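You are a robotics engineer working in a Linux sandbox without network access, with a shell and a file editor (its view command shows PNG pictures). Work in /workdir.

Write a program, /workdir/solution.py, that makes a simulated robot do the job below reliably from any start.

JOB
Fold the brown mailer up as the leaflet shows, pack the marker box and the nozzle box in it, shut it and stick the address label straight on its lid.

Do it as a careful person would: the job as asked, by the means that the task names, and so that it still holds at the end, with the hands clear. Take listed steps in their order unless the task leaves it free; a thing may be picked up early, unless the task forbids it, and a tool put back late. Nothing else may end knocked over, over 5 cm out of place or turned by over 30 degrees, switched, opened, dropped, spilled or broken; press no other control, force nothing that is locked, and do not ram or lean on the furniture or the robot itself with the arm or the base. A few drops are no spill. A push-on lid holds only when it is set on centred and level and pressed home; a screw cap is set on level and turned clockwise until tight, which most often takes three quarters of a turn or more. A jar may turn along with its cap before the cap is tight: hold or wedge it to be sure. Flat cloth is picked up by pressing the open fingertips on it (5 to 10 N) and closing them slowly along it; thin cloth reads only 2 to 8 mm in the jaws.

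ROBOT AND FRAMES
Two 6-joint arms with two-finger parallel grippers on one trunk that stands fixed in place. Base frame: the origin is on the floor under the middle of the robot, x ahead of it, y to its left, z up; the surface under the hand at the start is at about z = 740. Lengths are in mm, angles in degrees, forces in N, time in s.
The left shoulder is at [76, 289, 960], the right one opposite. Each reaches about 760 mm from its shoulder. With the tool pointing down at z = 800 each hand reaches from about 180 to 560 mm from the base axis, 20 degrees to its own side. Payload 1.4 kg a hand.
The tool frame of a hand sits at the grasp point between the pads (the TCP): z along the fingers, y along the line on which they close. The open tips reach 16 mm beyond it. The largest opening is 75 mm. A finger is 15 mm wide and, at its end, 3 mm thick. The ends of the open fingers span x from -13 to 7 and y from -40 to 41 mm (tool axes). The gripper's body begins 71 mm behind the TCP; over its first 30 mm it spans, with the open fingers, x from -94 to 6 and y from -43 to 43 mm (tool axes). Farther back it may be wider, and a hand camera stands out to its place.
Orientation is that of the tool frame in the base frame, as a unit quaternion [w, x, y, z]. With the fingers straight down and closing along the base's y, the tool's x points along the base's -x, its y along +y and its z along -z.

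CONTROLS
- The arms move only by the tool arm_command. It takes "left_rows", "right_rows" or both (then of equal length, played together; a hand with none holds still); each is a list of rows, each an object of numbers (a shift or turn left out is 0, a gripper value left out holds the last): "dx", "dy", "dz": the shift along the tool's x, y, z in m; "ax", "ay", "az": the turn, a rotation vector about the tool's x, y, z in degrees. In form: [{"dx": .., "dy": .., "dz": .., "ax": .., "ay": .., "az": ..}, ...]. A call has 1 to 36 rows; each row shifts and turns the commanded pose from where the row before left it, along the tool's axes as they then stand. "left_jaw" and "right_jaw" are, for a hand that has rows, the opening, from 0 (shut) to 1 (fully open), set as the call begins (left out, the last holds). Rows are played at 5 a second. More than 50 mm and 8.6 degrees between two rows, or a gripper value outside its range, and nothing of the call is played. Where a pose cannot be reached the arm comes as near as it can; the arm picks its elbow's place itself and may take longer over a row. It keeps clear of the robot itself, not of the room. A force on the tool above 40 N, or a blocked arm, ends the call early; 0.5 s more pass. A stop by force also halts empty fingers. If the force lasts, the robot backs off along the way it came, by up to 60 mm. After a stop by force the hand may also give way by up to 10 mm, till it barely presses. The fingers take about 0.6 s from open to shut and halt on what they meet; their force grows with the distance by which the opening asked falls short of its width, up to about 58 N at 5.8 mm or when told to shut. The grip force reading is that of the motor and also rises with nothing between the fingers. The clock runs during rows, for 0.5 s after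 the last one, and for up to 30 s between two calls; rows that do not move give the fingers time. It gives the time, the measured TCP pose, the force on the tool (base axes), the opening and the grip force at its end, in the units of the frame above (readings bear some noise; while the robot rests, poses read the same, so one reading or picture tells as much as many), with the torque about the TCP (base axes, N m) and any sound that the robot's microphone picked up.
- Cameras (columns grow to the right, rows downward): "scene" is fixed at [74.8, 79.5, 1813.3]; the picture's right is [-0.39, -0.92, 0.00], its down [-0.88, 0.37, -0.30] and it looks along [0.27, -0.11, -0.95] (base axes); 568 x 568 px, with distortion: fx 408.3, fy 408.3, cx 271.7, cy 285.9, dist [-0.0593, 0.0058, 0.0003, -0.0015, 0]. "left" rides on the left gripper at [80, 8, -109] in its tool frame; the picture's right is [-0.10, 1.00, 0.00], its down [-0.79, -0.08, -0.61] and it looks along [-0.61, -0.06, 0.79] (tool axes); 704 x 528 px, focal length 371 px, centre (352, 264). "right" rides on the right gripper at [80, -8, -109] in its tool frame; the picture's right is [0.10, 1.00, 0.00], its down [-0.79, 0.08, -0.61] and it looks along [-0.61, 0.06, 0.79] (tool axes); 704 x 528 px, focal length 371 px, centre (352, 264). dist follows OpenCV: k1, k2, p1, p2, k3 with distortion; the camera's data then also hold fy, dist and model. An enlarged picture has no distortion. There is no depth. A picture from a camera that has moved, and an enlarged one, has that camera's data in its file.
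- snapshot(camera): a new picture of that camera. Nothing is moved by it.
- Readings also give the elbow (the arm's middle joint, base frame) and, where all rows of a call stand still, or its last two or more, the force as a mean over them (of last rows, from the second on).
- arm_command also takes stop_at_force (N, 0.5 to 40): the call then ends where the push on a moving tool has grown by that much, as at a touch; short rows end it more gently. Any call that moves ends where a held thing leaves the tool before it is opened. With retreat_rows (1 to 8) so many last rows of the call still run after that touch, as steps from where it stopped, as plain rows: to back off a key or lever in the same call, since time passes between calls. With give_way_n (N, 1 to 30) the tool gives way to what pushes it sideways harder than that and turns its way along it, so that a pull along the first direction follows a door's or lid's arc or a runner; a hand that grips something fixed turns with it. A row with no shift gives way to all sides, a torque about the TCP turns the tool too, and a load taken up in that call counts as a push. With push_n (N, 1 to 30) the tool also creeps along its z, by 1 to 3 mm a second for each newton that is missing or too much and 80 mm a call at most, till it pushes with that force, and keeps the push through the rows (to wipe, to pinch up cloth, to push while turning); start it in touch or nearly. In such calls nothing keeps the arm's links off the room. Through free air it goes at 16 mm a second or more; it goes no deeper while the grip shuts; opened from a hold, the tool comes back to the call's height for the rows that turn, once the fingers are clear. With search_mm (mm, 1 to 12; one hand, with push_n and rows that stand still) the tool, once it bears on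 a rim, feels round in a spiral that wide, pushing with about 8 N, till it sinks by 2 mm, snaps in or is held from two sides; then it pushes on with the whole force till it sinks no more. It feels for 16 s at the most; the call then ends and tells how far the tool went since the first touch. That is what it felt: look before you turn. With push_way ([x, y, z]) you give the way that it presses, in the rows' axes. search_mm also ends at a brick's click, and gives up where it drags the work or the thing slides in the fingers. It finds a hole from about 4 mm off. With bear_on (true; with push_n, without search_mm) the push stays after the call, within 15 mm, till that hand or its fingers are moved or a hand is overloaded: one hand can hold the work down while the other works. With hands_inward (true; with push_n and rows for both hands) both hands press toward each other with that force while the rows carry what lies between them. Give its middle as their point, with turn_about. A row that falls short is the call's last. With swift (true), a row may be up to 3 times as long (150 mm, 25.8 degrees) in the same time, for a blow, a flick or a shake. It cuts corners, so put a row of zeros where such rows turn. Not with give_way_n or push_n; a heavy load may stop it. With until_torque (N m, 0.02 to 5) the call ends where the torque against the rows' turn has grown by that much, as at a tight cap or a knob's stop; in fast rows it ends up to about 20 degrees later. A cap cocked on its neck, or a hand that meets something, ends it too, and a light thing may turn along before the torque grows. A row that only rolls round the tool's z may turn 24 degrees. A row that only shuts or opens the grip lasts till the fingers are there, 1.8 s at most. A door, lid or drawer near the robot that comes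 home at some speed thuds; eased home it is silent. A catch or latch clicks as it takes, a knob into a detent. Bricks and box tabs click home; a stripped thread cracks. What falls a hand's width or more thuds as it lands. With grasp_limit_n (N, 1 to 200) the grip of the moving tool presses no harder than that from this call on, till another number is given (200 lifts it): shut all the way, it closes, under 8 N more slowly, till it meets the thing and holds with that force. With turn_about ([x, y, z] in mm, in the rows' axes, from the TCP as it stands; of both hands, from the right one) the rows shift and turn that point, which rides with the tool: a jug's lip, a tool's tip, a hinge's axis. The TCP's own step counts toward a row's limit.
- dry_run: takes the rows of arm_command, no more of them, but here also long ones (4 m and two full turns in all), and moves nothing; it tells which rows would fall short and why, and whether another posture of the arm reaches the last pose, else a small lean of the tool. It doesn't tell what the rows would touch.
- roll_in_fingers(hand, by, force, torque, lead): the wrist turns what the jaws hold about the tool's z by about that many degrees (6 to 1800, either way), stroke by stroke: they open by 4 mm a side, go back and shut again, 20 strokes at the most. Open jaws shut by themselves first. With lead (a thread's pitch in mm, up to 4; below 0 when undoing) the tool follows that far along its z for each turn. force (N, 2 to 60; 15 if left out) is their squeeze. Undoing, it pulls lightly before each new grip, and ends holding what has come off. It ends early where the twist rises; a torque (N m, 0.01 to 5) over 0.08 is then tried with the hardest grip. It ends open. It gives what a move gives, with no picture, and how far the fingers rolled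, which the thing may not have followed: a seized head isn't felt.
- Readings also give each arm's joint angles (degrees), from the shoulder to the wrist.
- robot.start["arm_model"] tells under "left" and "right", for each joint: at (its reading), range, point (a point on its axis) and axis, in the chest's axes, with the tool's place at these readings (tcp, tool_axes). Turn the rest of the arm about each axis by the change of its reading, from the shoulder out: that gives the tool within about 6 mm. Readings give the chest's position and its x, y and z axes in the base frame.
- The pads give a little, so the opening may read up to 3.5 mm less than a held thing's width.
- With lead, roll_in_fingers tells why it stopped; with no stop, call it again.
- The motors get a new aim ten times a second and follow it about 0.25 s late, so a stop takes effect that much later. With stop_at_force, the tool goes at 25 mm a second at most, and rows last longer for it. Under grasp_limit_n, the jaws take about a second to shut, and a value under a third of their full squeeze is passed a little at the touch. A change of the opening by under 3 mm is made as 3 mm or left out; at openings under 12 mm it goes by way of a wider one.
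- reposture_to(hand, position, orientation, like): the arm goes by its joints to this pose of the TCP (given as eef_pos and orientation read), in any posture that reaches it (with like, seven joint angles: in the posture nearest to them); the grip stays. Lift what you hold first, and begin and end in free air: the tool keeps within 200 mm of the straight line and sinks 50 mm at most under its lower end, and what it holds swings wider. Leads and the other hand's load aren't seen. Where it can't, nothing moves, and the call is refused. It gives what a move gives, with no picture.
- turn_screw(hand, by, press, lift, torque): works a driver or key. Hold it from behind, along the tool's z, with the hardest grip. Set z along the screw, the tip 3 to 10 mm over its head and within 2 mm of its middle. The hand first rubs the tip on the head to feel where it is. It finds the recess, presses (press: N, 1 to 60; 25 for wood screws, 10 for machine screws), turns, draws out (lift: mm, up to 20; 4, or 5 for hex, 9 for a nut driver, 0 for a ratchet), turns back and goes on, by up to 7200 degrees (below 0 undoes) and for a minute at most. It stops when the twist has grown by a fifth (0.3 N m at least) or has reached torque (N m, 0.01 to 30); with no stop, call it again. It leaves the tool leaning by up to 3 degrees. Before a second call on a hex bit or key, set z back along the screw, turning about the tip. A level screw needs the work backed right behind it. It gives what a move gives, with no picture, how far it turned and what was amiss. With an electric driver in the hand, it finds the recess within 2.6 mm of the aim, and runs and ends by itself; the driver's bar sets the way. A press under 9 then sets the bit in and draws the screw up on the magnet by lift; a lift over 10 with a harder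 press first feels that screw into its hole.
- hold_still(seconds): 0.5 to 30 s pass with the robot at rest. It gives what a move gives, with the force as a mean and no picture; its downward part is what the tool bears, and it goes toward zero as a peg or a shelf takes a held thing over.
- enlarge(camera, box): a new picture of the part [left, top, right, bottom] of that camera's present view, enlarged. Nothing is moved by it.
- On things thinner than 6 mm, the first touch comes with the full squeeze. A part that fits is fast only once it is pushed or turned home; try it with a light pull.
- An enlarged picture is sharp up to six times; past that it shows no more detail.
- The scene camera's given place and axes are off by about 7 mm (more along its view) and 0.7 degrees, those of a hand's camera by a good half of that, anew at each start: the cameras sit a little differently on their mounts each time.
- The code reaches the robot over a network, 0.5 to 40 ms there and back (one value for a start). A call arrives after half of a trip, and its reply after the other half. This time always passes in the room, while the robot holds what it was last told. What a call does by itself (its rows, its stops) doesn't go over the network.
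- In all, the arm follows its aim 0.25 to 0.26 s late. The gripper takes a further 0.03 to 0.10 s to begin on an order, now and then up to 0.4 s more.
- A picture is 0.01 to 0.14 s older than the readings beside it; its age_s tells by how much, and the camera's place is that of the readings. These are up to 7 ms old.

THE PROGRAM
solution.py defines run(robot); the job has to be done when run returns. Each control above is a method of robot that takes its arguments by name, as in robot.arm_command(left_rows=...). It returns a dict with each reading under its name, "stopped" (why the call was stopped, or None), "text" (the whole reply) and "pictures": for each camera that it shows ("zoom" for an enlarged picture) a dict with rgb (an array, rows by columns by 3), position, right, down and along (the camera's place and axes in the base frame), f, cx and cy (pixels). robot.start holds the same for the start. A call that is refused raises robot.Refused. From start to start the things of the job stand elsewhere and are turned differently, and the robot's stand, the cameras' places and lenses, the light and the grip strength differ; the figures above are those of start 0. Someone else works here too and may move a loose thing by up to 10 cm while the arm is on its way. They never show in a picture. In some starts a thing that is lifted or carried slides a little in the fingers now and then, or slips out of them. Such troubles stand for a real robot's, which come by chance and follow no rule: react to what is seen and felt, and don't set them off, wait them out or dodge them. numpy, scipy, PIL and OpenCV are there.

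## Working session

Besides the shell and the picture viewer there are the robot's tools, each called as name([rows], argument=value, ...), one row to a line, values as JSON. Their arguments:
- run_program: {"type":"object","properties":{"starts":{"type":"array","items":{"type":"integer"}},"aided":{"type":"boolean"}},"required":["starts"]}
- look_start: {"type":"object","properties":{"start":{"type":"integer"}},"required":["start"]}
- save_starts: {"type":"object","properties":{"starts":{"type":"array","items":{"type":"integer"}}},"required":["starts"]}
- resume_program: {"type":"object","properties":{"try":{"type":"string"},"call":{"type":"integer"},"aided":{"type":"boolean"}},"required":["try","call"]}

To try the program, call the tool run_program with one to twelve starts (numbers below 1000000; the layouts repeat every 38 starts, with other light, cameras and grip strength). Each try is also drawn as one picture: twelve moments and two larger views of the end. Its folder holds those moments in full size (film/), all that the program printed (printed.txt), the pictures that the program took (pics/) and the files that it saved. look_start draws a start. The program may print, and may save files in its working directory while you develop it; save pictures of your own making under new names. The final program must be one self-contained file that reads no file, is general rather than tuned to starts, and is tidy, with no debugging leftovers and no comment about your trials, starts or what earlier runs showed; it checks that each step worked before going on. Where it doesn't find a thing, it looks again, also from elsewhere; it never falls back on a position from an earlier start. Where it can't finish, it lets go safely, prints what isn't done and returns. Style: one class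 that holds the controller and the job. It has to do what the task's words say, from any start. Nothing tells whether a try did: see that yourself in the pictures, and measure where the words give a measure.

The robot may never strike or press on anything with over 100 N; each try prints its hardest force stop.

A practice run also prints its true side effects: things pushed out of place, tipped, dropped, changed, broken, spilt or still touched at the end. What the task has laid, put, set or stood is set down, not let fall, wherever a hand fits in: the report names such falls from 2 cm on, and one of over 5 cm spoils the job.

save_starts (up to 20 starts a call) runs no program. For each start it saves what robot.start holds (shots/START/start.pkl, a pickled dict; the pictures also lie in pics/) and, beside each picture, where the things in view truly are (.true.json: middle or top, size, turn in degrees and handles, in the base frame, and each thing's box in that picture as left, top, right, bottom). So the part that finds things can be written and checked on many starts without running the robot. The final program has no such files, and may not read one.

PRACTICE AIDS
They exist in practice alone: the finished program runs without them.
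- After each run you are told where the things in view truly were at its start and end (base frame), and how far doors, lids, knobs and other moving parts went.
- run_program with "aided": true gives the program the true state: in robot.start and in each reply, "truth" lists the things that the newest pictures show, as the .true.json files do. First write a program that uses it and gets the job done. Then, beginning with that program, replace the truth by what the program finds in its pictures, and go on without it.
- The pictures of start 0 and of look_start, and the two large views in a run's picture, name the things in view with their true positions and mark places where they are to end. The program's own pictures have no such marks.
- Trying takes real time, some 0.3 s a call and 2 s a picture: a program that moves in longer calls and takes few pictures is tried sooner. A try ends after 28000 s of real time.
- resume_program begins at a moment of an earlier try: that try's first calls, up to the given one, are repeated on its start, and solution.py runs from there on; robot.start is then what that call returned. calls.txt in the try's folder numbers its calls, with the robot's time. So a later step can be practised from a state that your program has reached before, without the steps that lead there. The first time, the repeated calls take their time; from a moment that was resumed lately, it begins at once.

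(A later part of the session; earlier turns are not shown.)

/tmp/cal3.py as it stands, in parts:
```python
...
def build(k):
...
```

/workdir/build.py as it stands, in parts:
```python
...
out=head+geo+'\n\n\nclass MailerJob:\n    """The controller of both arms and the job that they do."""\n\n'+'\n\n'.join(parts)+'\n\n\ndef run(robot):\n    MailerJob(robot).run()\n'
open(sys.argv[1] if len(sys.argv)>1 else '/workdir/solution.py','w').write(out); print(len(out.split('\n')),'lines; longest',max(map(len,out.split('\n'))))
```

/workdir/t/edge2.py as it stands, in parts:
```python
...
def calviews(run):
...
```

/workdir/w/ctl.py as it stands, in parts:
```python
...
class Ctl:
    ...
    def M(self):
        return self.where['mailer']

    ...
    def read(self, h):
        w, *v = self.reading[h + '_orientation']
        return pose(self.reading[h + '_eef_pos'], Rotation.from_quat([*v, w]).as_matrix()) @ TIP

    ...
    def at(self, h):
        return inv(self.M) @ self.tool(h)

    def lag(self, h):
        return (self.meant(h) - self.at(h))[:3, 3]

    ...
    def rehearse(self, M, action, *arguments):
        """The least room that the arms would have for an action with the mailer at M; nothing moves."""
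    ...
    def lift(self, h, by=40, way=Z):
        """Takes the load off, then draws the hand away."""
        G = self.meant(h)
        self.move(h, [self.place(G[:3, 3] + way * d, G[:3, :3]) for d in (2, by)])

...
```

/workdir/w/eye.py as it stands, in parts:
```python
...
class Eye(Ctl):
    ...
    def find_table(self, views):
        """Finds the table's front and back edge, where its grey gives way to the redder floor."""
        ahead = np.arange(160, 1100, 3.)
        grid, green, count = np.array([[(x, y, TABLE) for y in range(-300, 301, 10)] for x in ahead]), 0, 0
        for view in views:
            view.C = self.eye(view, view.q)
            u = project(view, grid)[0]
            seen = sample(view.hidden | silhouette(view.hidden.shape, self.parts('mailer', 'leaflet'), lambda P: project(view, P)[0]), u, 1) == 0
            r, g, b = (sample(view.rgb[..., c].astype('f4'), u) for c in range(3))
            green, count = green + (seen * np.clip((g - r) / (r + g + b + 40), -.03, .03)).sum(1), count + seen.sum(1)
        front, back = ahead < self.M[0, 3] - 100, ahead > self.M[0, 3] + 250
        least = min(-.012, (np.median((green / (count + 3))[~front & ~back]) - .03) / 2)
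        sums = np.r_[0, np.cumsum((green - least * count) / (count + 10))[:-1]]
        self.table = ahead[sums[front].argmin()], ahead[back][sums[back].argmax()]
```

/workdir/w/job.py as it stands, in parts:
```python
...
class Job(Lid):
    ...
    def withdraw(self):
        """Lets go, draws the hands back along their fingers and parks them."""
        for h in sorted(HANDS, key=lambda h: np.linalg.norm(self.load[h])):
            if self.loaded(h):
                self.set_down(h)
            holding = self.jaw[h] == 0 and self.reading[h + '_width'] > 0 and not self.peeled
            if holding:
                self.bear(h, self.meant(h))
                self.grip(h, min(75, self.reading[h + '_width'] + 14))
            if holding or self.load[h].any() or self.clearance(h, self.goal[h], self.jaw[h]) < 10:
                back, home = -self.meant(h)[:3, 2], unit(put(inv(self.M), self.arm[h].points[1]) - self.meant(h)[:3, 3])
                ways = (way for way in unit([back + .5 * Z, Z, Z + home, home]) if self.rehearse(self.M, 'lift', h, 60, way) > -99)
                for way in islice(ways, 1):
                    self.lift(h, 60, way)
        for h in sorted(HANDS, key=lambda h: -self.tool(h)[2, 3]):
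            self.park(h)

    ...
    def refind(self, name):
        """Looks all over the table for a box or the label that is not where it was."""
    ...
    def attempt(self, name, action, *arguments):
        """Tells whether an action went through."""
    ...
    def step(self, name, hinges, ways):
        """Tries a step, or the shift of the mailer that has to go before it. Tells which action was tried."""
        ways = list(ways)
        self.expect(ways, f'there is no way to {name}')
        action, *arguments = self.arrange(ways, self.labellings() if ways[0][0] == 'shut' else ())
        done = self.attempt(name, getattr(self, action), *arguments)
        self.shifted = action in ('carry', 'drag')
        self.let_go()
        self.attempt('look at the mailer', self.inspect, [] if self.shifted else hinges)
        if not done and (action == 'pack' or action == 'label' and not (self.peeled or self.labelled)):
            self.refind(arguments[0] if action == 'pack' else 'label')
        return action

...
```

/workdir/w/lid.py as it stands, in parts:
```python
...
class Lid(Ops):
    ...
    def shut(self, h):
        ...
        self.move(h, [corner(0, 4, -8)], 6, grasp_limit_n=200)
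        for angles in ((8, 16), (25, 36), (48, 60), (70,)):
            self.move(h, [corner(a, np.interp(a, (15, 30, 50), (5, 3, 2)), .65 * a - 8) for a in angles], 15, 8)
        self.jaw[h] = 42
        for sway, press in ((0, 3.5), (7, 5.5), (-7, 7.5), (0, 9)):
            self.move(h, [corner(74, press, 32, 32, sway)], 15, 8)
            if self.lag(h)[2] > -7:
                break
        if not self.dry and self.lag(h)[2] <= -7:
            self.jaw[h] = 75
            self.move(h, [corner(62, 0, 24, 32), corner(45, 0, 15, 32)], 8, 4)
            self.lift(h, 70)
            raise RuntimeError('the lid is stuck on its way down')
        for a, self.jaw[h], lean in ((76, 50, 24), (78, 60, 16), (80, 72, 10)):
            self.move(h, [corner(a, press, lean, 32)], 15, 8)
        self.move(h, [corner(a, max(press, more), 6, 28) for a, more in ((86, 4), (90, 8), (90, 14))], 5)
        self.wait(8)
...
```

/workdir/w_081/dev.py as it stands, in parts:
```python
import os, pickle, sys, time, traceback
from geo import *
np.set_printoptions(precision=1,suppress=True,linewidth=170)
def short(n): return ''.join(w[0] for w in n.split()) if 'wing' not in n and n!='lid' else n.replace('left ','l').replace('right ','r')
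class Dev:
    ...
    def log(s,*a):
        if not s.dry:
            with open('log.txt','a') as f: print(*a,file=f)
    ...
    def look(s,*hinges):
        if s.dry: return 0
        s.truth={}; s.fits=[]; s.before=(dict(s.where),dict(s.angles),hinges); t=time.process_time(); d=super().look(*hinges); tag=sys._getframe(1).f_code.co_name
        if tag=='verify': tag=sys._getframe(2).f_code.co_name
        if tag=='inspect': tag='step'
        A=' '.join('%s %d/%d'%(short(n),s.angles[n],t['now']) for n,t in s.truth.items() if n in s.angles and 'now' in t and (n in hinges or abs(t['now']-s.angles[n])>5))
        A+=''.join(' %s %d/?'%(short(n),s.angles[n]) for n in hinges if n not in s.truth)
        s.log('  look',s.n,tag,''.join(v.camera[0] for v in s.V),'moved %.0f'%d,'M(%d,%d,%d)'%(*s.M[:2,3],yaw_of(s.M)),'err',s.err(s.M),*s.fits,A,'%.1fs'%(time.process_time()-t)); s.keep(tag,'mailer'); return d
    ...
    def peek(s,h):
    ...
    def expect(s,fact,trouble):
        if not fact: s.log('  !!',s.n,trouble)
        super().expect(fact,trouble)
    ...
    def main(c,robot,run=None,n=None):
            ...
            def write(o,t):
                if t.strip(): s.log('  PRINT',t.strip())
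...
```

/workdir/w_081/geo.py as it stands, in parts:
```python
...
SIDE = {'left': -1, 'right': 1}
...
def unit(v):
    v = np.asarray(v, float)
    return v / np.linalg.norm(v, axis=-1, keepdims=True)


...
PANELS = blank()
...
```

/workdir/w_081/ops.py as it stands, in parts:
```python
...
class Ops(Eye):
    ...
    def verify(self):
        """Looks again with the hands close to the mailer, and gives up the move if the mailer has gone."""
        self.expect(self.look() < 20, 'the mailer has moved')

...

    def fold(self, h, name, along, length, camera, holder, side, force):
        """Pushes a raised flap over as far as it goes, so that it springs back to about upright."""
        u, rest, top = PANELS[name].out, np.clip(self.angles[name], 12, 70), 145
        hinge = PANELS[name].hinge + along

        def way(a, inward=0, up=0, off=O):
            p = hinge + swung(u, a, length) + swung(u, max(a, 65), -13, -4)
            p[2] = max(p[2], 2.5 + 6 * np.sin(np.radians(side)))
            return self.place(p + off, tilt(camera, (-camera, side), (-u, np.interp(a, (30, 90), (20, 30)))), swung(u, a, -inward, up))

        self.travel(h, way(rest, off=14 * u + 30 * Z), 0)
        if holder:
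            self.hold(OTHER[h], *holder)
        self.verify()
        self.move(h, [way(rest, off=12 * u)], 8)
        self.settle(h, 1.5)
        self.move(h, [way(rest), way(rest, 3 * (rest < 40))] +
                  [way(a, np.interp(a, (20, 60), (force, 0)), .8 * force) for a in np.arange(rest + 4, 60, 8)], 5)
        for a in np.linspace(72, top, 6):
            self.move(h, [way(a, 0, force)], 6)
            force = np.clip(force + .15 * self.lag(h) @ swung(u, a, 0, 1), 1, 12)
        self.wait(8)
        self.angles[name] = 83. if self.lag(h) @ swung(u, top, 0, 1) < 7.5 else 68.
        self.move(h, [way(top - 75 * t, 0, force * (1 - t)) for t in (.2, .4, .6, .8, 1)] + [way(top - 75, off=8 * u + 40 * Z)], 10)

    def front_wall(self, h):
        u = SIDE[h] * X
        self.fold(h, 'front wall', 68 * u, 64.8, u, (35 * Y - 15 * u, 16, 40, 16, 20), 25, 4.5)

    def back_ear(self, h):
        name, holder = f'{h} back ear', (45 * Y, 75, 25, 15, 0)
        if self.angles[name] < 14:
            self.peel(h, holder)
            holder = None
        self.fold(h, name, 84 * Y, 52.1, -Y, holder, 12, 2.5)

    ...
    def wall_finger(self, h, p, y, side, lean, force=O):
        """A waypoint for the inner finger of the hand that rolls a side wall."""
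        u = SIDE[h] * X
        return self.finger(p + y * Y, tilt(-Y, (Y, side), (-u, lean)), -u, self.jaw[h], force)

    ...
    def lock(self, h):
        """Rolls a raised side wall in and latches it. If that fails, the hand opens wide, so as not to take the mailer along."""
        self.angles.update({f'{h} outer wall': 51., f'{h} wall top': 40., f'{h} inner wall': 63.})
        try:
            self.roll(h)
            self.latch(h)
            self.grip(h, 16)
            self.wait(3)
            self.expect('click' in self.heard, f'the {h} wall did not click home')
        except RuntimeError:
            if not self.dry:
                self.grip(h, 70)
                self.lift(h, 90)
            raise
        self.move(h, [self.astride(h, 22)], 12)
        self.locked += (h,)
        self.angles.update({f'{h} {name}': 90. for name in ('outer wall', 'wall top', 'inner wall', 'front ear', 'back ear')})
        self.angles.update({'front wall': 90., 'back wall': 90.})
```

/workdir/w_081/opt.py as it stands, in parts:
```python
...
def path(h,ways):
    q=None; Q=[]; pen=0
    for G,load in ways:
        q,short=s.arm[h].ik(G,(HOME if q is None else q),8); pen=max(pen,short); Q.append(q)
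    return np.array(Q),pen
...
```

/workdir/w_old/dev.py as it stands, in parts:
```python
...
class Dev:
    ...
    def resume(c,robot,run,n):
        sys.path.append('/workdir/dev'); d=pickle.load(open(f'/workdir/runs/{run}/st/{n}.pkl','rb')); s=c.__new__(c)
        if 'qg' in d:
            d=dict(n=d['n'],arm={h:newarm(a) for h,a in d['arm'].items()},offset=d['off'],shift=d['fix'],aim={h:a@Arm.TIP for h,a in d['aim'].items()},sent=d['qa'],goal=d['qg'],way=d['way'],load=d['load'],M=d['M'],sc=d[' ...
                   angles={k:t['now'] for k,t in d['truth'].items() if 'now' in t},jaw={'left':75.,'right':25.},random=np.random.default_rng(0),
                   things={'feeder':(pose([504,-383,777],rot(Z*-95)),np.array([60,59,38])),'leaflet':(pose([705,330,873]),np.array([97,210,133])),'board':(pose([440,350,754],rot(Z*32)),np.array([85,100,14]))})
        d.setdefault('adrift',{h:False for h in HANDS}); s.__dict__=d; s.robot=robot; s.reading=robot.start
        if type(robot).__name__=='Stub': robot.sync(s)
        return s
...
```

```bash
cd /workdir; cat > /tmp/e.py <<'E'
import sys; sys.path.insert(0,'/workdir/dev'); from ed import *
sub('eye.py',"front, back = ahead < self.M[0, 3] - 100, ahead > self.M[0, 3] + 250","front, back = ahead <= max(160, self.M[0, 3] - 100), ahead > self.M[0, 3] + 250")
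E
python /tmp/e.py; ls /tmp/ov32.pkl; (OPENBLAS_NUM_THREADS=1 timeout 1500 python t/plan.py 32 31 13 4 24 25 1 2 > /tmp/plan1.txt 2>&1 &) ; cat > solution.py <<'E'
import os; os.environ['OPENBLAS_NUM_THREADS']='1'
import sys; sys.path.insert(0,'/workdir/w')
from job import *
from dev import *
cv2.setNumThreads(1)
class J(Dev,Job):
    verbose=True; limit=4800; until=None; tries=3; spy=('heave','bear','swing')
    def lock(s,h):
        if s.dry: return super().lock(h)
        raise SystemExit
    def move(s,h,ways,*a,**k):
        if sys._getframe(1).f_code.co_name=='heave' and len(ways)>3 and not s.dry:
            for i in range(0,len(ways),2):
                Job.move(s,h,ways[i:i+2],*a,**k); s.log('    part',s.n,s.at(h)[:3,3],s.lag(h),s.peek(h))
        elif sys._getframe(1).f_code.co_name in s.spy and not s.dry:
            Job.move(s,h,ways,*a,**k); s.log('    ',s.n,sys._getframe(1).f_code.co_name,h,s.at(h)[:3,3],s.lag(h),s.peek(h))
        else: Job.move(s,h,ways,*a,**k)
def run(robot):
    try: J.main(robot,'081_start97',487)
    except SystemExit: pass
E
```

```text
/tmp/ov32.pkl
```

resume_program(try="081_start97", call=487, aided=true)

```text
start 97: the program ran to its end; ended at 848 s after 45 calls; force stops 0; side effects: parcel right back ear is still touched; parcel left inner is still touched; picture: runs/082_start97/film.png
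truly, at the start (base frame, mm): brown mailer middle [368.0, -92.0, 741.0], turned -80.0 degrees; marker box middle [506.0, 294.0, 758.0], turned -123.0 degrees; brown mailer inside top [372.0, -91.0, 743.0], turned -80.0 degrees; nozzle box middle [460.0, 223.0, 758.0], turned -123.0 degrees; address label middle [481.0, -483.0, 815.0], turned -56.0 degrees; brown mailer left inner wall middle [332.0, 102.0, 741.0], turned to 0.0 degrees (shut 90.0, open 0.0); brown mailer left wall top middle [339.0, 67.0, 741.0], turned to 0.0 degrees (shut 90.0, open 0.0); brown mailer right wall top middle [397.0, -251.0, 741.0], turned to 0.0 degrees (shut 90.0, open 0.0); brown mailer right outer wall middle [391.0, -216.0, 741.0], turned to -0.0 degrees (shut 90.0, open 0.0); brown mailer right inner wall middle [403.0, -286.0, 741.0], turned to 0.0 degrees (shut 90.0, open 0.0); brown mailer left outer wall middle [345.0, 32.0, 741.0], turned to -0.0 degrees (shut 90.0, open 0.0); brown mailer right front ear middle [302.0, -221.0, 741.0], turned to -0.0 degrees (shut 90.0, open 0.0); brown mailer left front ear middle [261.0, 5.0, 741.0], turned to -0.0 degrees (shut 90.0, open 0.0); brown mailer right back ear middle [475.0, -189.0, 741.0], turned to 0.0 degrees (shut 90.0, open 0.0); brown mailer left back ear middle [433.0, 37.0, 741.0], turned to 0.0 degrees (shut 90.0, open 0.0); brown mailer front wall middle [281.0, -108.0, 741.0], turned to -0.0 degrees (shut 90.0, open 0.0)
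truly, at the end (base frame, mm): brown mailer middle [380.0, -84.0, 741.0], turned -90.0 degrees; marker box middle [506.0, 294.0, 758.0], turned -123.0 degrees; nozzle box middle [460.0, 223.0, 758.0], turned -123.0 degrees; address label middle [481.0, -483.0, 815.0], turned -56.0 degrees; brown mailer right back ear middle [412.0, -174.0, 772.0], turned to 89.0 degrees (shut 90.0, open 0.0); brown mailer left wall top middle [380.0, 6.0, 809.0], turned to 52.7 degrees (shut 90.0, open 0.0); brown mailer left inner wall middle [380.0, -25.0, 824.0], turned to 12.2 degrees (shut 90.0, open 0.0); brown mailer right outer wall middle [381.0, -210.0, 742.0], turned to 0.8 degrees (shut 90.0, open 0.0); brown mailer left outer wall middle [380.0, 10.0, 774.0], turned to 90.4 degrees (shut 90.0, open 0.0); brown mailer right front ear middle [344.0, -176.0, 776.0], turned to 85.4 degrees (shut 90.0, open 0.0); brown mailer left lid wing middle [435.0, 23.0, 862.0], turned to 0.5 degrees (shut 90.0, open 0.0); brown mailer left front ear middle [344.0, 6.0, 776.0], turned to 90.1 degrees (shut 90.0, open 0.0); brown mailer right wall top middle [381.0, -245.0, 742.0], turned to -0.5 degrees (shut 90.0, open 0.0); brown mailer right lid wing middle [435.0, -189.0, 862.0], turned to 1.0 degrees (shut 90.0, open 0.0); brown mailer lid middle [435.0, -83.0, 861.0], turned to -0.0 degrees (shut 90.0, open 0.0); brown mailer right inner wall middle [381.0, -281.0, 743.0], turned to 0.6 degrees (shut 90.0, open 0.0)
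truly, parts that move: brown mailer left inner wall turns from 90 (shut) to 0 (open) degrees: 0 at the start, 0 to 13.9 on the way, 12.2 at the end; brown mailer left wall top turns from 90 (shut) to 0 (open) degrees: 0 at the start, -0.7 to 52.7 on the way, 52.7 at the end; brown mailer right wall top turns from 90 (shut) to 0 (open) degrees: 0 at the start, -0.8 to 0.8 on the way, -0.5 at the end; brown mailer right outer wall turns from 90 (shut) to 0 (open) degrees: -0 at the start, -2.8 to 0.9 on the way, 0.8 at the end; brown mailer right inner wall turns from 90 (shut) to 0 (open) degrees: 0 at the start, 0 to 1.3 on the way, 0.6 at the end; brown mailer left outer wall turns from 90 (shut) to 0 (open) degrees: -0 at the start, -1.7 to 90.4 on the way, 90.4 at the end; brown mailer right front ear turns from 90 (shut) to 0 (open) degrees: -0 at the start, -6.8 to 149.9 on the way, 85.4 at the end; brown mailer left front ear turns from 90 (shut) to 0 (open) degrees: -0 at the start, -6.8 to 150 on the way, 90.1 at the end
```

```bash
cd /workdir; cut -c1-200 runs/082_start97/log.txt | grep -v "^  way"; cat /tmp/plan1.txt
```

```text
== 488 lock the first side wall t=808 real=0 cpu=1
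  look 492 swing slr moved 1 M(377,-91,-95) err (-0,-0,-0.6) 0.97/284  0.4s
     493 swing right [91.4 59.5 32.2] [0.3 2.9 2.7] z32.2 |  M(0,0,0;0.6,0)
  grip 497 r 0 -> 2.2 
     498 swing right [92.  32.6 25.9] [-0.3  1.9  1.5] z25.9 | bw=91 M(0,0,0;-0.4,0)
     501 bear right [91.5 31.9 63.1] [0.2 2.6 2.3] z63.1 | bw=72 M(0,0,19;0.6,18)
     503 heave left [-238.5   24.6    3.6] [ 3.7 -0.6  2. ] z3.6 | bw=72 M(0,0,19;0.6,18)
     509 heave left [-221.9   21.8   19.9] [9.1 1.  3.7] z19.9 | lwt=2 bw=72 low=5 M(4,2,19;0.6,18)
     511 bear right [92.8 36.6 28.9] [-1.1 -2.2 -1.5] z28.9 | liw=5 lwt=5 low=9 M(3,2,2;1.6,2)
     513 bear right [91.8 31.6 23.3] [-0.2  2.9  4.1] z23.3 | liw=5 lwt=6 low=9 M(2,-1,1;1.6,0)
    part 515 [-204.2   22.8   51.5] [ 3.8 -5.3 -1. ] z51.5 | liw=13 lwt=19 low=13 M(2,-1,1;1.6,0)
    part 517 [-183.3   17.1   78. ] [ 3.4 -5.4 -2.8] z78.0 | liw=13 lwt=30 low=21 M(1,-3,2;2.6,1)
    part 519 [-154.    12.9   98.7] [ 0.2 -6.9 -4.7] z98.7 | rbe=88 liw=10 lwt=29 low=40 M(2,-5,1;3.6,0)
     521 heave left [-158.4   11.7   97.3] [-2.  -5.7 -5.7] z97.3 | rbe=88 liw=9 lwt=26 low=44 lbe=86 M(2,-5,1;3.6,0)
     523 heave left [-165.9   11.4   94.6] [-2.9 -5.4 -6.1] z94.6 | rbe=88 liw=7 lwt=23 low=47 M(2,-5,1;3.6,0)
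     525 heave left [-174.4   10.7   91.4] [-2.9 -4.7 -6. ] z91.4 | rbe=88 liw=6 lwt=22 low=48 M(2,-6,1;4.6,0)
    part 527 [-137.4   10.2  101.9] [-2.  -4.2 -3.4] z101.9 | rbe=88 liw=6 lwt=22 low=67 lbe=88 M(2,-6,1;4.6,0)
    part 529 [-98.6   6.2 102.3] [-8.  -0.2 -2.8] z102.3 | rbe=89 liw=6 lwt=21 low=87 lbe=89 lfe=89 M(4,-7,1;4.6,0)
    part 531 [-79.5   3.1  74.9] [2.2 2.9 4.3] z74.9 | rbe=89 lwt=52 liw=12 low=90 lbe=90 lfe=90 M(4,-7,0;4.6,0)
32 (284,-226,-83) be1 [cr lbe10 335,-120,-115] be [cr rbe10 380,-150,-105] p5 fw1 fe fe bw [cr fw10 365,-120,-90] sw [cr fw10 395,0,-90] sw p p w [cl fw10 380,0,-80] w c [cr fw10 395,-15,-75] s l1 d 125s
31 (325,-120,-73) be [cr rbe10 335,-120,-85] be [cr rbe10 425,-120,-85] p2 fw fe [cr fw10 380,-105,-95] fe bw sw [cr fw10 395,0,-90] sw p p w [cl fw10 380,0,-80] w c [cr fw10 395,-15,-75] s l5 d 74s
13 (287,113,-102) be be [cl lbe10 410,45,-105] p1 fw [cl fw10 380,45,-95] fe fe bw sw [cl fw10 395,90,-70] sw p p [cl fw10 395,0,-90] w [cr fw10 395,-15,-85] w c [cl fw10 395,30,-75] s l5 d 112s
4 (272,5,-93) be be [cr rbe10 425,-90,-75] p fw fe [cr fw10 395,-45,-95] fe bw sw [cr fw10 395,30,-90] sw p p w [cl fw10 395,-15,-85] w c [cl fw10 395,30,-75] s l5 d 96s
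24 (447,-25,-54) be1 [cl lbe10 395,0,-90] be [cr rbe10 425,-75,-80] p fw fe [cr fw10 395,0,-90] fe bw sw sw p p w w c s l d 68s
25 (470,5,-96) be be p1 fw fe fe [cr fw10 425,-15,-90] bw sw sw p(30,14,-14) p1 [cr fw10 410,0,-90] w w c [cl fw10 440,75,-80] s1 l d 128s
1 (477,57,-64) be1 [cl lbe10 410,-15,-90] be [cl lbe10 425,120,-90] p fw fe fe bw1 sw1 sw p p(10,0,-14) w [cl fw10 410,-15,-90] w c [cl fw10 425,75,-85] s1 l d 195s
2 (400,-154,-84) [dr -50 380,-165,-84] be1 [cr lbe10 335,-120,-90] be [cr lbe10 395,-165,-90] [cr rbe10 440,-210,-110] p1 fw1 fe [cr fw10 410,-165,-95] fe bw sw [cr fw10 380,-30,-80] sw p p [cr fw10 395,-30,-95] w [cr fw10 395,-30,-85] w c s l d 85s
```

```bash
cd /workdir; ls runs/081_start97 | head -20; grep -l "on the way" -r runs/08*/ --include=*.txt 2>/dev/null | head -3; for d in runs/081_start* runs/076_start*; do echo -n "$(basename $d) "; grep -hoE "[lr]be [0-9]+/[0-9]+" $d/log.txt | head -4 | tr '\n' ' '; grep -E " fold 1[0-9][0-9] " $d/log.txt | awk '{k=$3; if(k!=p && p!="" && last ~ /./ && cnt>=6) print last; if(k==p)cnt++; else cnt=1; p=k; last=$0}' | head -2 | sed -e 's/.*at/at/' -e 's/w 0.0//' | tr '\n' ' '; echo; done
```

```text
calls.txt
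film
film.png
log.txt
ov
pics
printed.txt
solution.py
st
081_start100 rbe 86/83 at [-61.6  85.1  26.2] lag [ 1.5 -1.1  0.9]  lead 0.9  at [60.6 82.1 25.4] lag [-0.5  1.9  1.7]  lead 0.9  
081_start101 rbe 83/83 at [60.  83.5 25.7] lag [0.2 0.5 1.4]  lead 0.9  at [-61.   82.8  27.4] lag [ 0.9  1.2 -0.2]  lead 1.3  
081_start107 rbe 83/83 lbe 22/30 at [60.9 81.7 26.3] lag [-0.7  2.3  0.8]  lead 1.1  at [-63.   81.7  23.4] lag [2.8 2.3 3.7]  lead 1.0  
081_start108 lbe 22/29 rbe 0/0 rbe 85/85 at [-62.6  82.5  25.3] lag [2.5 1.5 1.8]  lead 1.4  at [60.8 82.9 25.2] lag [-0.6  1.1  1.9]  lead 0.6  
081_start112 rbe 22/31 at [62.9 83.8 25. ] lag [-2.8  0.2  2.1]  lead 1.2  at [-59.5  83.6  26.4] lag [-0.6  0.4  0.7]  lead 0.9  
081_start77 lbe 84/82 rbe 83/82 at [-61.   83.8  26.3] lag [0.8 0.2 0.8]  lead 1.0  at [59.6 83.8 27.3] lag [ 0.5  0.2 -0.2]  lead 1.1  
081_start78 rbe 0/0 rbe 84/84 at [-61.6  82.7  25. ] lag [1.4 1.3 2.1]  lead 1.0  at [61.3 82.7 25.3] lag [-1.1  1.3  1.8]  lead 0.8  
081_start82 rbe 84/82 at [60.4 81.7 26.1] lag [-0.3  2.3  1. ]  lead 1.0  at [-61.9  82.1  26.4] lag [1.8 1.8 0.7]  lead 1.3  
081_start86 rbe 83/83 at [60.6 82.9 25.5] lag [-0.4  1.1  1.6]  lead 1.0  at [-59.6  84.7  26.8] lag [-0.5 -0.7  0.3]  lead 0.9  
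081_start89 lbe 0/0 lbe 83/83 at [61.3 83.2 24.8] lag [-1.2  0.8  2.3]  lead 1.1  at [-60.9  80.9  25.2] lag [0.8 3.2 1.9]  lead 0.8  
081_start93 rbe 22/28 rbe 83/82 at [61.7 82.5 25.4] lag [-1.5  1.5  1.7]  lead 1.0  at [-59.7  83.6  27.7] lag [-0.5  0.4 -0.6]  lead 1.4  
081_start97 rbe 85/83 lbe 84/71 lbe 84/77 at [62.6 81.6 23.3] lag [-2.5  2.4  3.8]  lead 0.8  at [-62.3  84.4  24.7] lag [ 2.1 -0.4  2.4]  lead 1.0  
076_start38 rbe 83/82 at [60.8 84.  27.1] lag [-0.6 -0.   0. ]  lead 1.1  at [-60.5  83.1  26.1] lag [0.3 0.9 1. ]  lead 1.0  
076_start39 lbe 84/82 rbe 83/82 at [-61.1  83.1  27.2] lag [ 1.   0.9 -0.1]  lead 1.3  at [59.8 83.7 28. ] lag [ 0.4  0.3 -0.9]  lead 1.4  
076_start40 rbe 0/0 rbe 85/84 at [-61.6  82.   26.4] lag [1.4 1.9 0.7]  lead 1.5  at [61.1 80.8 24.3] lag [-1.   3.2  2.8]  lead 1.0  
076_start42 rbe 85/82 at [60.8 84.  25.2] lag [-0.7 -0.   1.9]  lead 0.7  at [-60.8  83.9  26.2] lag [0.7 0.1 0.9]  lead 1.0  
076_start44 rbe 85/84 lbe 83/81 at [60.1 83.1 25.6] lag [0.1 0.9 1.5]  lead 0.8  at [-62.2  82.5  25.1] lag [2.  1.5 2. ]  lead 1.1  
076_start48 rbe 84/83 at [61.4 82.4 26.2] lag [-1.2  1.6  1. ]  lead 1.2  at [-59.5  84.4  26.7] lag [-0.7 -0.4  0.4]  lead 0.9  
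076_start57 rbe 22/27 rbe 84/82 at [61.3 82.9 24.8] lag [-1.1  1.1  2.3]  lead 0.7  at [-59.9  82.9  26.8] lag [-0.2  1.1  0.3]  lead 0.9  
076_start62 lbe 83/82 at [-62.4  83.3  24.8] lag [2.3 0.7 2.3]  lead 0.8  at [60.7 83.2 26.5] lag [-0.6  0.8  0.6]  lead 1.0  
076_start63 rbe 82/81 at [60.6 84.1 25.6] lag [-0.4 -0.1  1.5]  lead 0.8  at [-61.3  83.8  25.6] lag [1.1 0.2 1.5]  lead 1.0  
076_start73 rbe 85/84 at [61.1 81.7 25.6] lag [-0.9  2.3  1.5]  lead 1.3  at [-61.2  81.9  26.7] lag [1.1 2.1 0.4]  lead 1.3  
```

```bash
cd /workdir; grep -hE " roll " runs/081_start*/log.txt runs/076_start*/log.txt runs/080_start*/log.txt | awk 'NR%3==1' | sed -e 's/.*lag//' -e 's/w .*//' | tr '\n' ' '; echo; grep -hE "look.*step.*ow " runs/07[6-9]_start*/log.txt runs/08*_start*/log.txt | grep -E "(low|row) [1-9]" | cut -c1-200 | head
```

```text
 [-1.   0.7  1.3]   [1.  3.3 1.7]   [-1.   4.6  1.3]   [1.4 4.3 4.5]   [-0.9  3.2  1.1]   [0.2 5.7 4.4]   [-2.   0.2  0.5]   [0.2 6.5 6.1]   [1.5 3.2 5.6]   [-0.1  5.5  2.8]   [-3.5  1.  -2.4]   [0.2 2.7 4. ]   [0.7 2.1 2.3]   [0.3 4.4 5.1]   [0.2 1.1 0.7]   [-0.4  5.   3. ]   [14.8 13.1 17.8]   [16.4 12.3 14.6]   [13.3 10.8 15. ]   [0.9 2.  0.3]   [-5.9 -4.8 -7.7]   [-0.7  3.   1.8]   [-0.9  2.8 -0.4]   [ 5.7 -4.1 -7.2]   [0.9 3.1 1.6]   [ 2.   1.2 -0.1]   [ 9.6 -4.5 -9.8]   [2.1 2.6 1.6]   [-1.5  1.9  0.1]   [-4.4 -4.1 -6.4]   [-0.4  6.6  5.2]   [0.9 2.1 3.4]   [-7.1 -2.  -4.6]   [0.2 4.5 6.4]   [-0.8  0.2  0.8]   [ 3.4 -8.9 -7. ]   [-0.   5.8  4.6]   [0.5 1.9 1.1]   [-6.3 -5.5 -8.6]   [0.5 1.1 2.7]   [-1.9  2.8  0.9]   [ 6.  -4.1 -8.4]   [0.7 4.  2.5]   [1.4 0.2 1.2]   [-3.4 -5.6 -5.9]   [-5.5 -1.5 -3.3]   [0.9 0.8 0.9]   [-4.7 -6.4 -7. ]   [-1.1  1.7  2.6]   [-1.   2.2  1.5]   [ 4.2 -4.6 -6.7]   [1.4 4.6 3.5]   [0.8 3.  1.4]   [-1.9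 -4.2 -6. ]   [-1.8  4.   1.4]   [0.1 1.7 1.3]   [ 5.7 -4.6 -7.8]   [1.2 3.5 3.7]   [1.1 1.8 1. ]   [-6.2 -5.9 -8.2]   [1.5 2.6 3.3]   [1.4 2.  1.7]   [ 4.2 -2.2 -4. ]   [-0.1  3.6  4.3]   [-1.3  1.1  1.2]   [-7.2 -4.5 -6. ]   [-1.4  2.7  4. ]   [0.2 1.4 0.5]   [ 4.7 -7.  -8.8]   [1.1 5.4 4.1]   [ 1.4  2.3 -1.4]   [-4.  -5.2 -8.3]   [-1.2 -1.1 -3.3]   [-2.6  3.1  1.5]   [  6.6  -8.  -10. ]   [1.5 1.6 2.5]   [-4.5 -1.2 -3.3]   [0.6 6.9 0.8]   [-0.9  4.8  4.2]   [-5.1  7.9  3. ]  
  look 460 step slr moved 18 M(368,-80,-91) err (1,0,-0.1) 0.92/474 0.98/509 riw 0/0 rwt 0/0 row 0/0 bw 89/? low 89/? lwt 92/? liw 88/? 1.0s
  look 526 step sr moved 3 M(393,4,-89) err (1,0,0.0) 1.00/310 1.00/302 lwt 92/87 rwt 87/89 row 89/89 bw 89/? riw 88/? 0.4s
  look 429 step slr moved 9 M(449,107,-86) err (1,-1,-0.1) 0.88/301 0.88/301 liw 0/0 lwt 0/0 low 0/0 bw 89/89 row 89/? rwt 87/? riw 88/? 0.8s
  look 479 step sr moved 6 M(451,102,-86) err (1,-0,0.8) 0.90/242 0.90/243 lwt 88/89 low 89/89 liw 88/89 bw 90/89 0.5s
  look 481 step slr moved 10 M(391,-170,-92) err (2,1,-0.4) 0.76/366 0.88/415 riw 0/0 rwt 0/0 row 1/0 bw 88/? low 89/? lwt 87/? liw 88/? 1.3s
  look 543 step slr moved 3 M(397,-31,-84) err (3,0,-0.2) 0.80/312 0.82/337 rwt 88/89 row 90/89 riw 88/89 bw 90/? 0.6s
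  look 431 step sr moved 11 M(391,0,-86) err (-1,-0,0.1) 0.81/231 0.94/266 riw 0/0 rwt 0/0 lwt 88/86 row 1/0 bw 88/? low 92/? liw 88/? 0.8s
  look 492 step sr moved 4 M(393,30,-89) err (-1,-1,0.2) 0.74/199 0.77/203 rwt 88/90 bw 89/? row 89/? riw 88/? 0.4s
  look 432 step sr moved 0 M(430,-139,-90) err (394,-514,-83.5) tilt 83 0.00/0 0.00/0 0.00/0 0.00/0 fw 77/82 liw 0/56 bw 96/46 low 48/50 lwt 0/45 row 96/1 rwt 44/0 riw 0/? 1.9s
  look 445 step s moved 0 M(430,-139,-90) err (394,-513,-83.5) tilt 83 0.00/0 0.00/0 0.00/0 0.00/0 fw 77/82 liw 0/56 bw 96/46 low 48/50 lwt 0/45 row 96/1 rwt 44/0 riw 0/? 1.0s
```

```bash
cd /workdir; cat > /tmp/e.py <<'E'
import sys; sys.path.insert(0,'/workdir/dev'); from ed import *
sub('lid.py',"if not self.dry and self.lag(h)[2] <= -7:","if self.lag(h)[2] <= -7:")
sub('ops.py',"def fold(self, h, name, along, length, camera, holder, side, force):","def fold(self, h, name, along, length, camera, holder, side, force, top):")
sub('ops.py',"u, rest, top = PANELS[name].out, np.clip(self.angles[name], 12, 70), 145","u, rest = PANELS[name].out, np.clip(self.angles[name], 12, 70)")
sub('ops.py',"self.angles[name] = 83. if self.lag(h)","self.angles[name] = .62 * (top - 12) if self.lag(h)")
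sub('ops.py',"(35 * Y - 15 * u, 16, 40, 16, 20), 25, 4.5)","(35 * Y - 15 * u, 16, 40, 16, 20), 25, 4.5, 145)")
sub('ops.py',"self.fold(h, name, 84 * Y, 52.1, -Y, holder, 12, 2.5)","self.fold(h, name, 84 * Y, 52.1, -Y, holder, 12, 2.5, 153)")
sub('ops.py',"""        u = SIDE[h] * X
        self.move(h, [self.wall_finger(h, 48 * u + 70 * Z, 6, 38, 20, -3 * Z), self.wall_finger(h, 48 * u + 54 * Z, 10, 40, 10, -3 * Z)], 8)
""","""        u, panels = SIDE[h] * X, [f'{h} {name}' for name in ('outer wall', 'wall top', 'inner wall')]
        self.angles.update(zip(panels, (51., 40., 63.)))
        self.move(h, [self.wall_finger(h, 48 * u + 70 * Z, 6, 38, 20, -3 * Z), self.wall_finger(h, 48 * u + 54 * Z, 10, 40, 10, -3 * Z)], 8)
        if self.lag(h)[2] > 11:
            self.angles.update(dict.fromkeys(panels, 0.))
            raise RuntimeError(f'the {h} wall has slipped off the finger')
""")
sub('ops.py',"""        self.angles.update({f'{h} outer wall': 51., f'{h} wall top': 40., f'{h} inner wall': 63.})
        try:""","        try:")
sub('ops.py',"self.expect(self.look() < 20, 'the mailer has moved')","self.expect(self.look() < 20 and self.share > .3, 'the mailer is not where it was')")
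sub('job.py',"            self.refind(arguments[0] if action == 'pack' else 'label')","            self.attempt('look for it again', self.refind, arguments[0] if action == 'pack' else 'label')")
sub('job.py',"""                ways = (way for way in unit([back + .5 * Z, Z, Z + home, home]) if self.rehearse(self.M, 'lift', h, 60, way) > -99)
                for way in islice(ways, 1):
                    self.lift(h, 60, way)
""","""                ways = [(min(-12, self.rehearse(self.M, 'lift', h, 60, way)), way) for way in unit([back + .5 * Z, Z, Z + home, home])]
                room, way = max(ways, key=lambda option: option[0])
                if room > -99:
                    self.lift(h, 60, way)
""")
E
python /tmp/e.py; cat > mkdev.py <<'E'
import subprocess,sys
subprocess.run([sys.executable,'/workdir/build.py','/tmp/built.py'])
s=open('/tmp/built.py').read(); s=s[:s.index('\n\n\ndef run(robot)')]
d=open('/workdir/w/dev.py').read().replace('from geo import *\n','')
open('/workdir/solution.py','w').write(s+'\n\n'+d+'''
cv2.setNumThreads(1)
class J(Dev,MailerJob): verbose=True; limit=4800; until=None; tries=3; spy=()
def run(robot):
    J.main(robot)
''')
E
python mkdev.py; python -m pyflakes solution.py 2>/dev/null | head; OPENBLAS_NUM_THREADS=1 timeout 280 python t/plan.py 3 & OPENBLAS_NUM_THREADS=1 timeout 280 python t/plan.py 5; wait
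cat > /tmp/tt.py <<'E'
import sys; sys.path.insert(0,'/workdir/t')
from edge2 import *
s,V=calviews('081_start100'); s.find_table(V); print(s.table)
E
timeout 100 python /tmp/tt.py
```

```text
1714 lines; longest 179
3 (424,-50,-106) be1 [cr lbe30 395,15,-85] be [cr rbe10 425,-60,-110] p1 fw [cr fw10 395,-15,-95] fe fe bw sw [cl fw10 380,120,-90] sw p p w [cl fw10 395,0,-90] w c s l d 88s
5 (365,-44,-100) be be [cr rbe10 425,-75,-85] p fw fe fe bw sw sw p p [cr fw10 395,0,-90] w w c [cl fw10 395,30,-75] s l5 d 112s
(np.float64(313.0), np.float64(931.0))
```

run_program(starts=[117,119,121,122,123,125,126,128,129,130,132,146], aided=true)

```text
start 117: the program ran to its end; ended at 563 s after 361 calls; force stops 0; side effects: none; picture: runs/083_start117/film.png
truly, at the start (base frame, mm): brown mailer middle [424.0, -50.0, 741.0], turned -106.0 degrees; marker box middle [463.0, 416.0, 758.0], turned -130.0 degrees; brown mailer inside top [428.0, -51.0, 743.0], turned -106.0 degrees; nozzle box middle [408.0, 352.0, 758.0], turned -130.0 degrees; address label middle [443.0, -287.0, 815.0], turned -115.0 degrees; brown mailer left front ear middle [370.0, 84.0, 741.0], turned to -0.0 degrees (shut 90.0, open 0.0); label feeder middle [480.0, -305.0, 777.0], turned -115.0 degrees; brown mailer left wall top middle [467.0, 106.0, 741.0], turned to 0.0 degrees (shut 90.0, open 0.0); brown mailer left inner wall middle [477.0, 140.0, 741.0], turned to 0.0 degrees (shut 90.0, open 0.0); brown mailer left outer wall middle [458.0, 71.0, 741.0], turned to -0.0 degrees (shut 90.0, open 0.0); brown mailer front wall middle [338.0, -26.0, 741.0], turned to 0.0 degrees (shut 90.0, open 0.0); brown mailer right inner wall middle [371.0, -240.0,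 741.0], turned to 0.0 degrees (shut 90.0, open 0.0); brown mailer right wall top middle [380.0, -206.0, 741.0], turned to 0.0 degrees (shut 90.0, open 0.0); web order board middle [428.0, 391.0, 744.0], turned -130.0 degrees; brown mailer left back ear middle [539.0, 37.0, 741.0], turned to 0.0 degrees (shut 90.0, open 0.0); brown mailer right outer wall middle [390.0, -171.0, 741.0], turned to -0.0 degrees (shut 90.0, open 0.0)
truly, at the end (base frame, mm): brown mailer middle [435.0, -55.0, 742.0], turned -110.0 degrees; marker box middle [463.0, 416.0, 758.0], turned -130.0 degrees; brown mailer inside top [439.0, -56.0, 743.0], turned -110.0 degrees; nozzle box middle [408.0, 352.0, 758.0], turned -130.0 degrees; address label middle [443.0, -287.0, 815.0], turned -115.0 degrees; web order board middle [428.0, 391.0, 744.0], turned -130.0 degrees; brown mailer right inner wall middle [367.0, -240.0, 743.0], turned to 0.8 degrees (shut 90.0, open 0.0); label feeder middle [480.0, -305.0, 777.0], turned -115.0 degrees; brown mailer right wall top middle [379.0, -207.0, 742.0], turned to 1.0 degrees (shut 90.0, open 0.0); brown mailer right outer wall middle [392.0, -173.0, 742.0], turned to 0.4 degrees (shut 90.0, open 0.0); brown mailer right front ear middle [317.0, -134.0, 756.0], turned to 0.9 degrees (shut 90.0, open 0.0); brown mailer right back ear middle [486.0, -171.0, 767.0], turned to 87.1 degrees (shut 90.0, open 0.0); brown mailer left front ear middle [396.0, 82.0, 756.0], turned to 0.6 degrees (shut 90.0, open 0.0); brown mailer right lid wing middle [564.0, -215.0, 742.0], turned to 1.2 degrees (shut 90.0, open 0.0); brown mailer left inner wall middle [503.0, 130.0, 742.0], turned to -0.1 degrees (shut 90.0, open 0.0); web order leaflet middle [697.0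, 416.0, 873.0], turned -90.0 degrees
truly, parts that move: brown mailer left front ear turns from 90 (shut) to 0 (open) degrees: -0 at the start, -0 to 0.7 on the way, 0.6 at the end; brown mailer left wall top turns from 90 (shut) to 0 (open) degrees: 0 at the start, -0.1 to 0 on the way, -0.1 at the end; brown mailer left inner wall turns from 90 (shut) to 0 (open) degrees: 0 at the start, -0.1 to 0 on the way, -0.1 at the end; brown mailer left outer wall turns from 90 (shut) to 0 (open) degrees: -0 at the start, -0 to 0.7 on the way, 0.1 at the end; brown mailer front wall turns from 90 (shut) to 0 (open) degrees: 0 at the start, 0 to 57.9 on the way, 27.1 at the end; brown mailer right inner wall turns from 90 (shut) to 0 (open) degrees: 0 at the start, 0 to 0.8 on the way, 0.8 at the end; brown mailer right wall top turns from 90 (shut) to 0 (open) degrees: 0 at the start, 0 to 1 on the way, 1 at the end; brown mailer left back ear turns from 90 (shut) to 0 (open) degrees: 0 at the start, 0 to 146.9 on the way, 85.6 at the end

start 119: the program ran to its end; ended at 662 s after 387 calls; force stops 0; side effects: none; picture: runs/083_start119/film.png
truly, at the start (base frame, mm): brown mailer middle [365.0, -44.0, 741.0], turned -100.0 degrees; marker box middle [281.0, 346.0, 758.0], turned 41.0 degrees; brown mailer inside top [369.0, -45.0, 743.0], turned -100.0 degrees; nozzle box middle [345.0, 401.0, 758.0], turned 41.0 degrees; brown mailer left inner wall middle [399.0, 150.0, 741.0], turned to 0.0 degrees (shut 90.0, open 0.0); brown mailer left wall top middle [393.0, 116.0, 741.0], turned to 0.0 degrees (shut 90.0, open 0.0); brown mailer front wall middle [278.0, -29.0, 741.0], turned to 0.0 degrees (shut 90.0, open 0.0); brown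 mailer left outer wall middle [387.0, 80.0, 741.0], turned to -0.0 degrees (shut 90.0, open 0.0); brown mailer right front ear middle [259.0, -142.0, 741.0], turned to -0.0 degrees (shut 90.0, open 0.0); brown mailer left front ear middle [299.0, 84.0, 741.0], turned to -0.0 degrees (shut 90.0, open 0.0); web order board middle [320.0, 366.0, 744.0], turned 41.0 degrees; brown mailer right outer wall middle [344.0, -168.0, 741.0], turned to -0.0 degrees (shut 90.0, open 0.0); brown mailer left back ear middle [471.0, 55.0, 741.0], turned to 0.0 degrees (shut 90.0, open 0.0); brown mailer right wall top middle [338.0, -203.0, 741.0], turned to 0.0 degrees (shut 90.0, open 0.0); brown mailer back wall middle [453.0, -59.0, 741.0], turned to -0.0 degrees (shut 90.0, open 0.0); brown mailer right inner wall middle [332.0, -238.0, 741.0], turned to 0.0 degrees (shut 90.0, open 0.0)
truly, at the end (base frame, mm): brown mailer middle [398.0, -34.0, 741.0], turned -94.0 degrees; marker box middle [281.0, 346.0, 758.0], turned 41.0 degrees; brown mailer inside top [402.0, -34.0, 743.0], turned -94.0 degrees; nozzle box middle [345.0, 401.0, 758.0], turned 41.0 degrees; address label middle [354.0, -411.0, 815.0], turned -68.0 degrees; label feeder middle [392.0, -395.0, 777.0], turned -68.0 degrees; brown mailer right inner wall middle [385.0, -231.0, 742.0], turned to -0.1 degrees (shut 90.0, open 0.0); brown mailer right wall top middle [387.0, -195.0, 742.0], turned to -0.2 degrees (shut 90.0, open 0.0); brown mailer right outer wall middle [389.0, -160.0, 742.0], turned to 0.2 degrees (shut 90.0, open 0.0); web order board middle [320.0, 366.0, 744.0], turned 41.0 degrees; brown mailer right back ear middle [478.0, -145.0, 761.0], turned to 50.9 degrees (shut 90.0, open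 0.0); brown mailer right lid wing middle [567.0, -152.0, 742.0], turned to 0.7 degrees (shut 90.0, open 0.0)
truly, parts that move: brown mailer left inner wall turns from 90 (shut) to 0 (open) degrees: 0 at the start, 0 to 0.7 on the way, 0.4 at the end; brown mailer left wall top turns from 90 (shut) to 0 (open) degrees: 0 at the start, -0.7 to 0.1 on the way, -0.4 at the end; brown mailer front wall turns from 90 (shut) to 0 (open) degrees: 0 at the start, 0 to 138.1 on the way, 81.2 at the end; brown mailer left outer wall turns from 90 (shut) to 0 (open) degrees: -0 at the start, -0.3 to 0.7 on the way, 0.5 at the end; brown mailer right front ear turns from 90 (shut) to 0 (open) degrees: -0 at the start, -6.5 to 149.7 on the way, 85.3 at the end; brown mailer left front ear turns from 90 (shut) to 0 (open) degrees: -0 at the start, -6.5 to 149.9 on the way, 85.1 at the end; brown mailer right outer wall turns from 90 (shut) to 0 (open) degrees: -0 at the start, -1.5 to 1.8 on the way, 0.2 at the end; brown mailer left back ear turns from 90 (shut) to 0 (open) degrees: 0 at the start, 0 to 146.7 on the way, 86.1 at the end

start 121: the program ran to its end; ended at 54 s after 23 calls; force stops 0; side effects: none; picture: runs/083_start121/film.png
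truly, at the start (base frame, mm): brown mailer middle [429.0, -138.0, 741.0], turned -102.0 degrees; marker box middle [436.0, 293.0, 758.0], turned 82.0 degrees; brown mailer inside top [433.0, -139.0, 743.0], turned -102.0 degrees; nozzle box middle [448.0, 376.0, 758.0], turned 82.0 degrees; address label middle [554.0, -444.0, 815.0], turned -115.0 degrees; brown mailer front wall middle [342.0, -120.0, 741.0], turned to 0.0 degrees (shut 90.0, open 0.0); brown mailer right front ear middle [320.0, -232.0, 741.0], turned to -0.0 degrees (shut 90.0, open 0.0); brown mailer right outer wall middle [403.0, -261.0, 741.0], turned to -0.0 degrees (shut 90.0, open 0.0); brown mailer right wall top middle [396.0, -296.0, 741.0], turned to 0.0 degrees (shut 90.0, open 0.0); brown mailer back wall middle [516.0, -156.0, 741.0], turned to -0.0 degrees (shut 90.0, open 0.0); brown mailer left front ear middle [367.0, -7.0, 741.0], turned to -0.0 degrees (shut 90.0, open 0.0); brown mailer right inner wall middle [389.0, -331.0, 741.0], turned to 0.0 degrees (shut 90.0, open 0.0); brown mailer right back ear middle [491.0, -268.0, 741.0], turned to 0.0 degrees (shut 90.0, open 0.0); brown mailer left outer wall middle [455.0, -15.0, 741.0], turned to -0.0 degrees (shut 90.0, open 0.0); brown mailer left wall top middle [462.0, 21.0, 741.0], turned to 0.0 degrees (shut 90.0, open 0.0); brown mailer left back ear middle [539.0, -43.0, 741.0], turned to 0.0 degrees (shut 90.0, open 0.0)
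truly, at the end (base frame, mm): brown mailer middle [429.0, -138.0, 741.0], turned -102.0 degrees; marker box middle [436.0, 293.0, 758.0], turned 82.0 degrees; brown mailer inside top [433.0, -139.0, 743.0], turned -102.0 degrees; nozzle box middle [448.0, 376.0, 758.0], turned 82.0 degrees; address label middle [554.0, -444.0, 815.0], turned -115.0 degrees; brown mailer right inner wall middle [389.0, -331.0, 741.0], turned to 0.0 degrees (shut 90.0, open 0.0); brown mailer right wall top middle [396.0, -296.0, 741.0], turned to 0.0 degrees (shut 90.0, open 0.0); brown mailer right front ear middle [320.0, -232.0, 741.0], turned to -0.0 degrees (shut 90.0, open 0.0); web order board middle [452.0, 333.0, 744.0], turned 82.0 degrees; brown mailer right outer wall middle [403.0, -261.0, 741.0], turned to -0.0 degrees (shut 90.0, open 0.0); brown mailer right back ear middle [491.0, -268.0, 741.0], turned to 0.0 degrees (shut 90.0, open 0.0); brown mailer front wall middle [342.0, -120.0, 741.0], turned to 0.0 degrees (shut 90.0, open 0.0); label feeder middle [591.0, -461.0, 777.0], turned -115.0 degrees; brown mailer right lid wing middle [580.0, -278.0, 741.0], turned to 0.0 degrees (shut 90.0, open 0.0); brown mailer back wall middle [516.0, -156.0, 741.0], turned to -0.0 degrees (shut 90.0, open 0.0); brown mailer lid middle [602.0, -174.0, 741.0], turned to -0.0 degrees (shut 90.0, open 0.0)
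truly, parts that move: brown mailer front wall turns from 90 (shut) to 0 (open) degrees: 0 at the start, 0 to 0 on the way, 0 at the end; brown mailer right front ear turns from 90 (shut) to 0 (open) degrees: -0 at the start, -0 to -0 on the way, -0 at the end; brown mailer right outer wall turns from 90 (shut) to 0 (open) degrees: -0 at the start, -0 to -0 on the way, -0 at the end; brown mailer right wall top turns from 90 (shut) to 0 (open) degrees: 0 at the start, 0 to 0 on the way, 0 at the end; brown mailer back wall turns from 90 (shut) to 0 (open) degrees: -0 at the start, -0 to -0 on the way, -0 at the end; brown mailer left front ear turns from 90 (shut) to 0 (open) degrees: -0 at the start, -0 to -0 on the way, -0 at the end; brown mailer right inner wall turns from 90 (shut) to 0 (open) degrees: 0 at the start, 0 to 0 on the way, 0 at the end; brown mailer right back ear turns from 90 (shut) to 0 (open) degrees: 0 at the start, 0 to 0 on the way, 0 at the end

start 122: the program ran to its end; ended at 1399 s after 799 calls; force stops 0; side effects: none; picture: runs/083_start122/film.png
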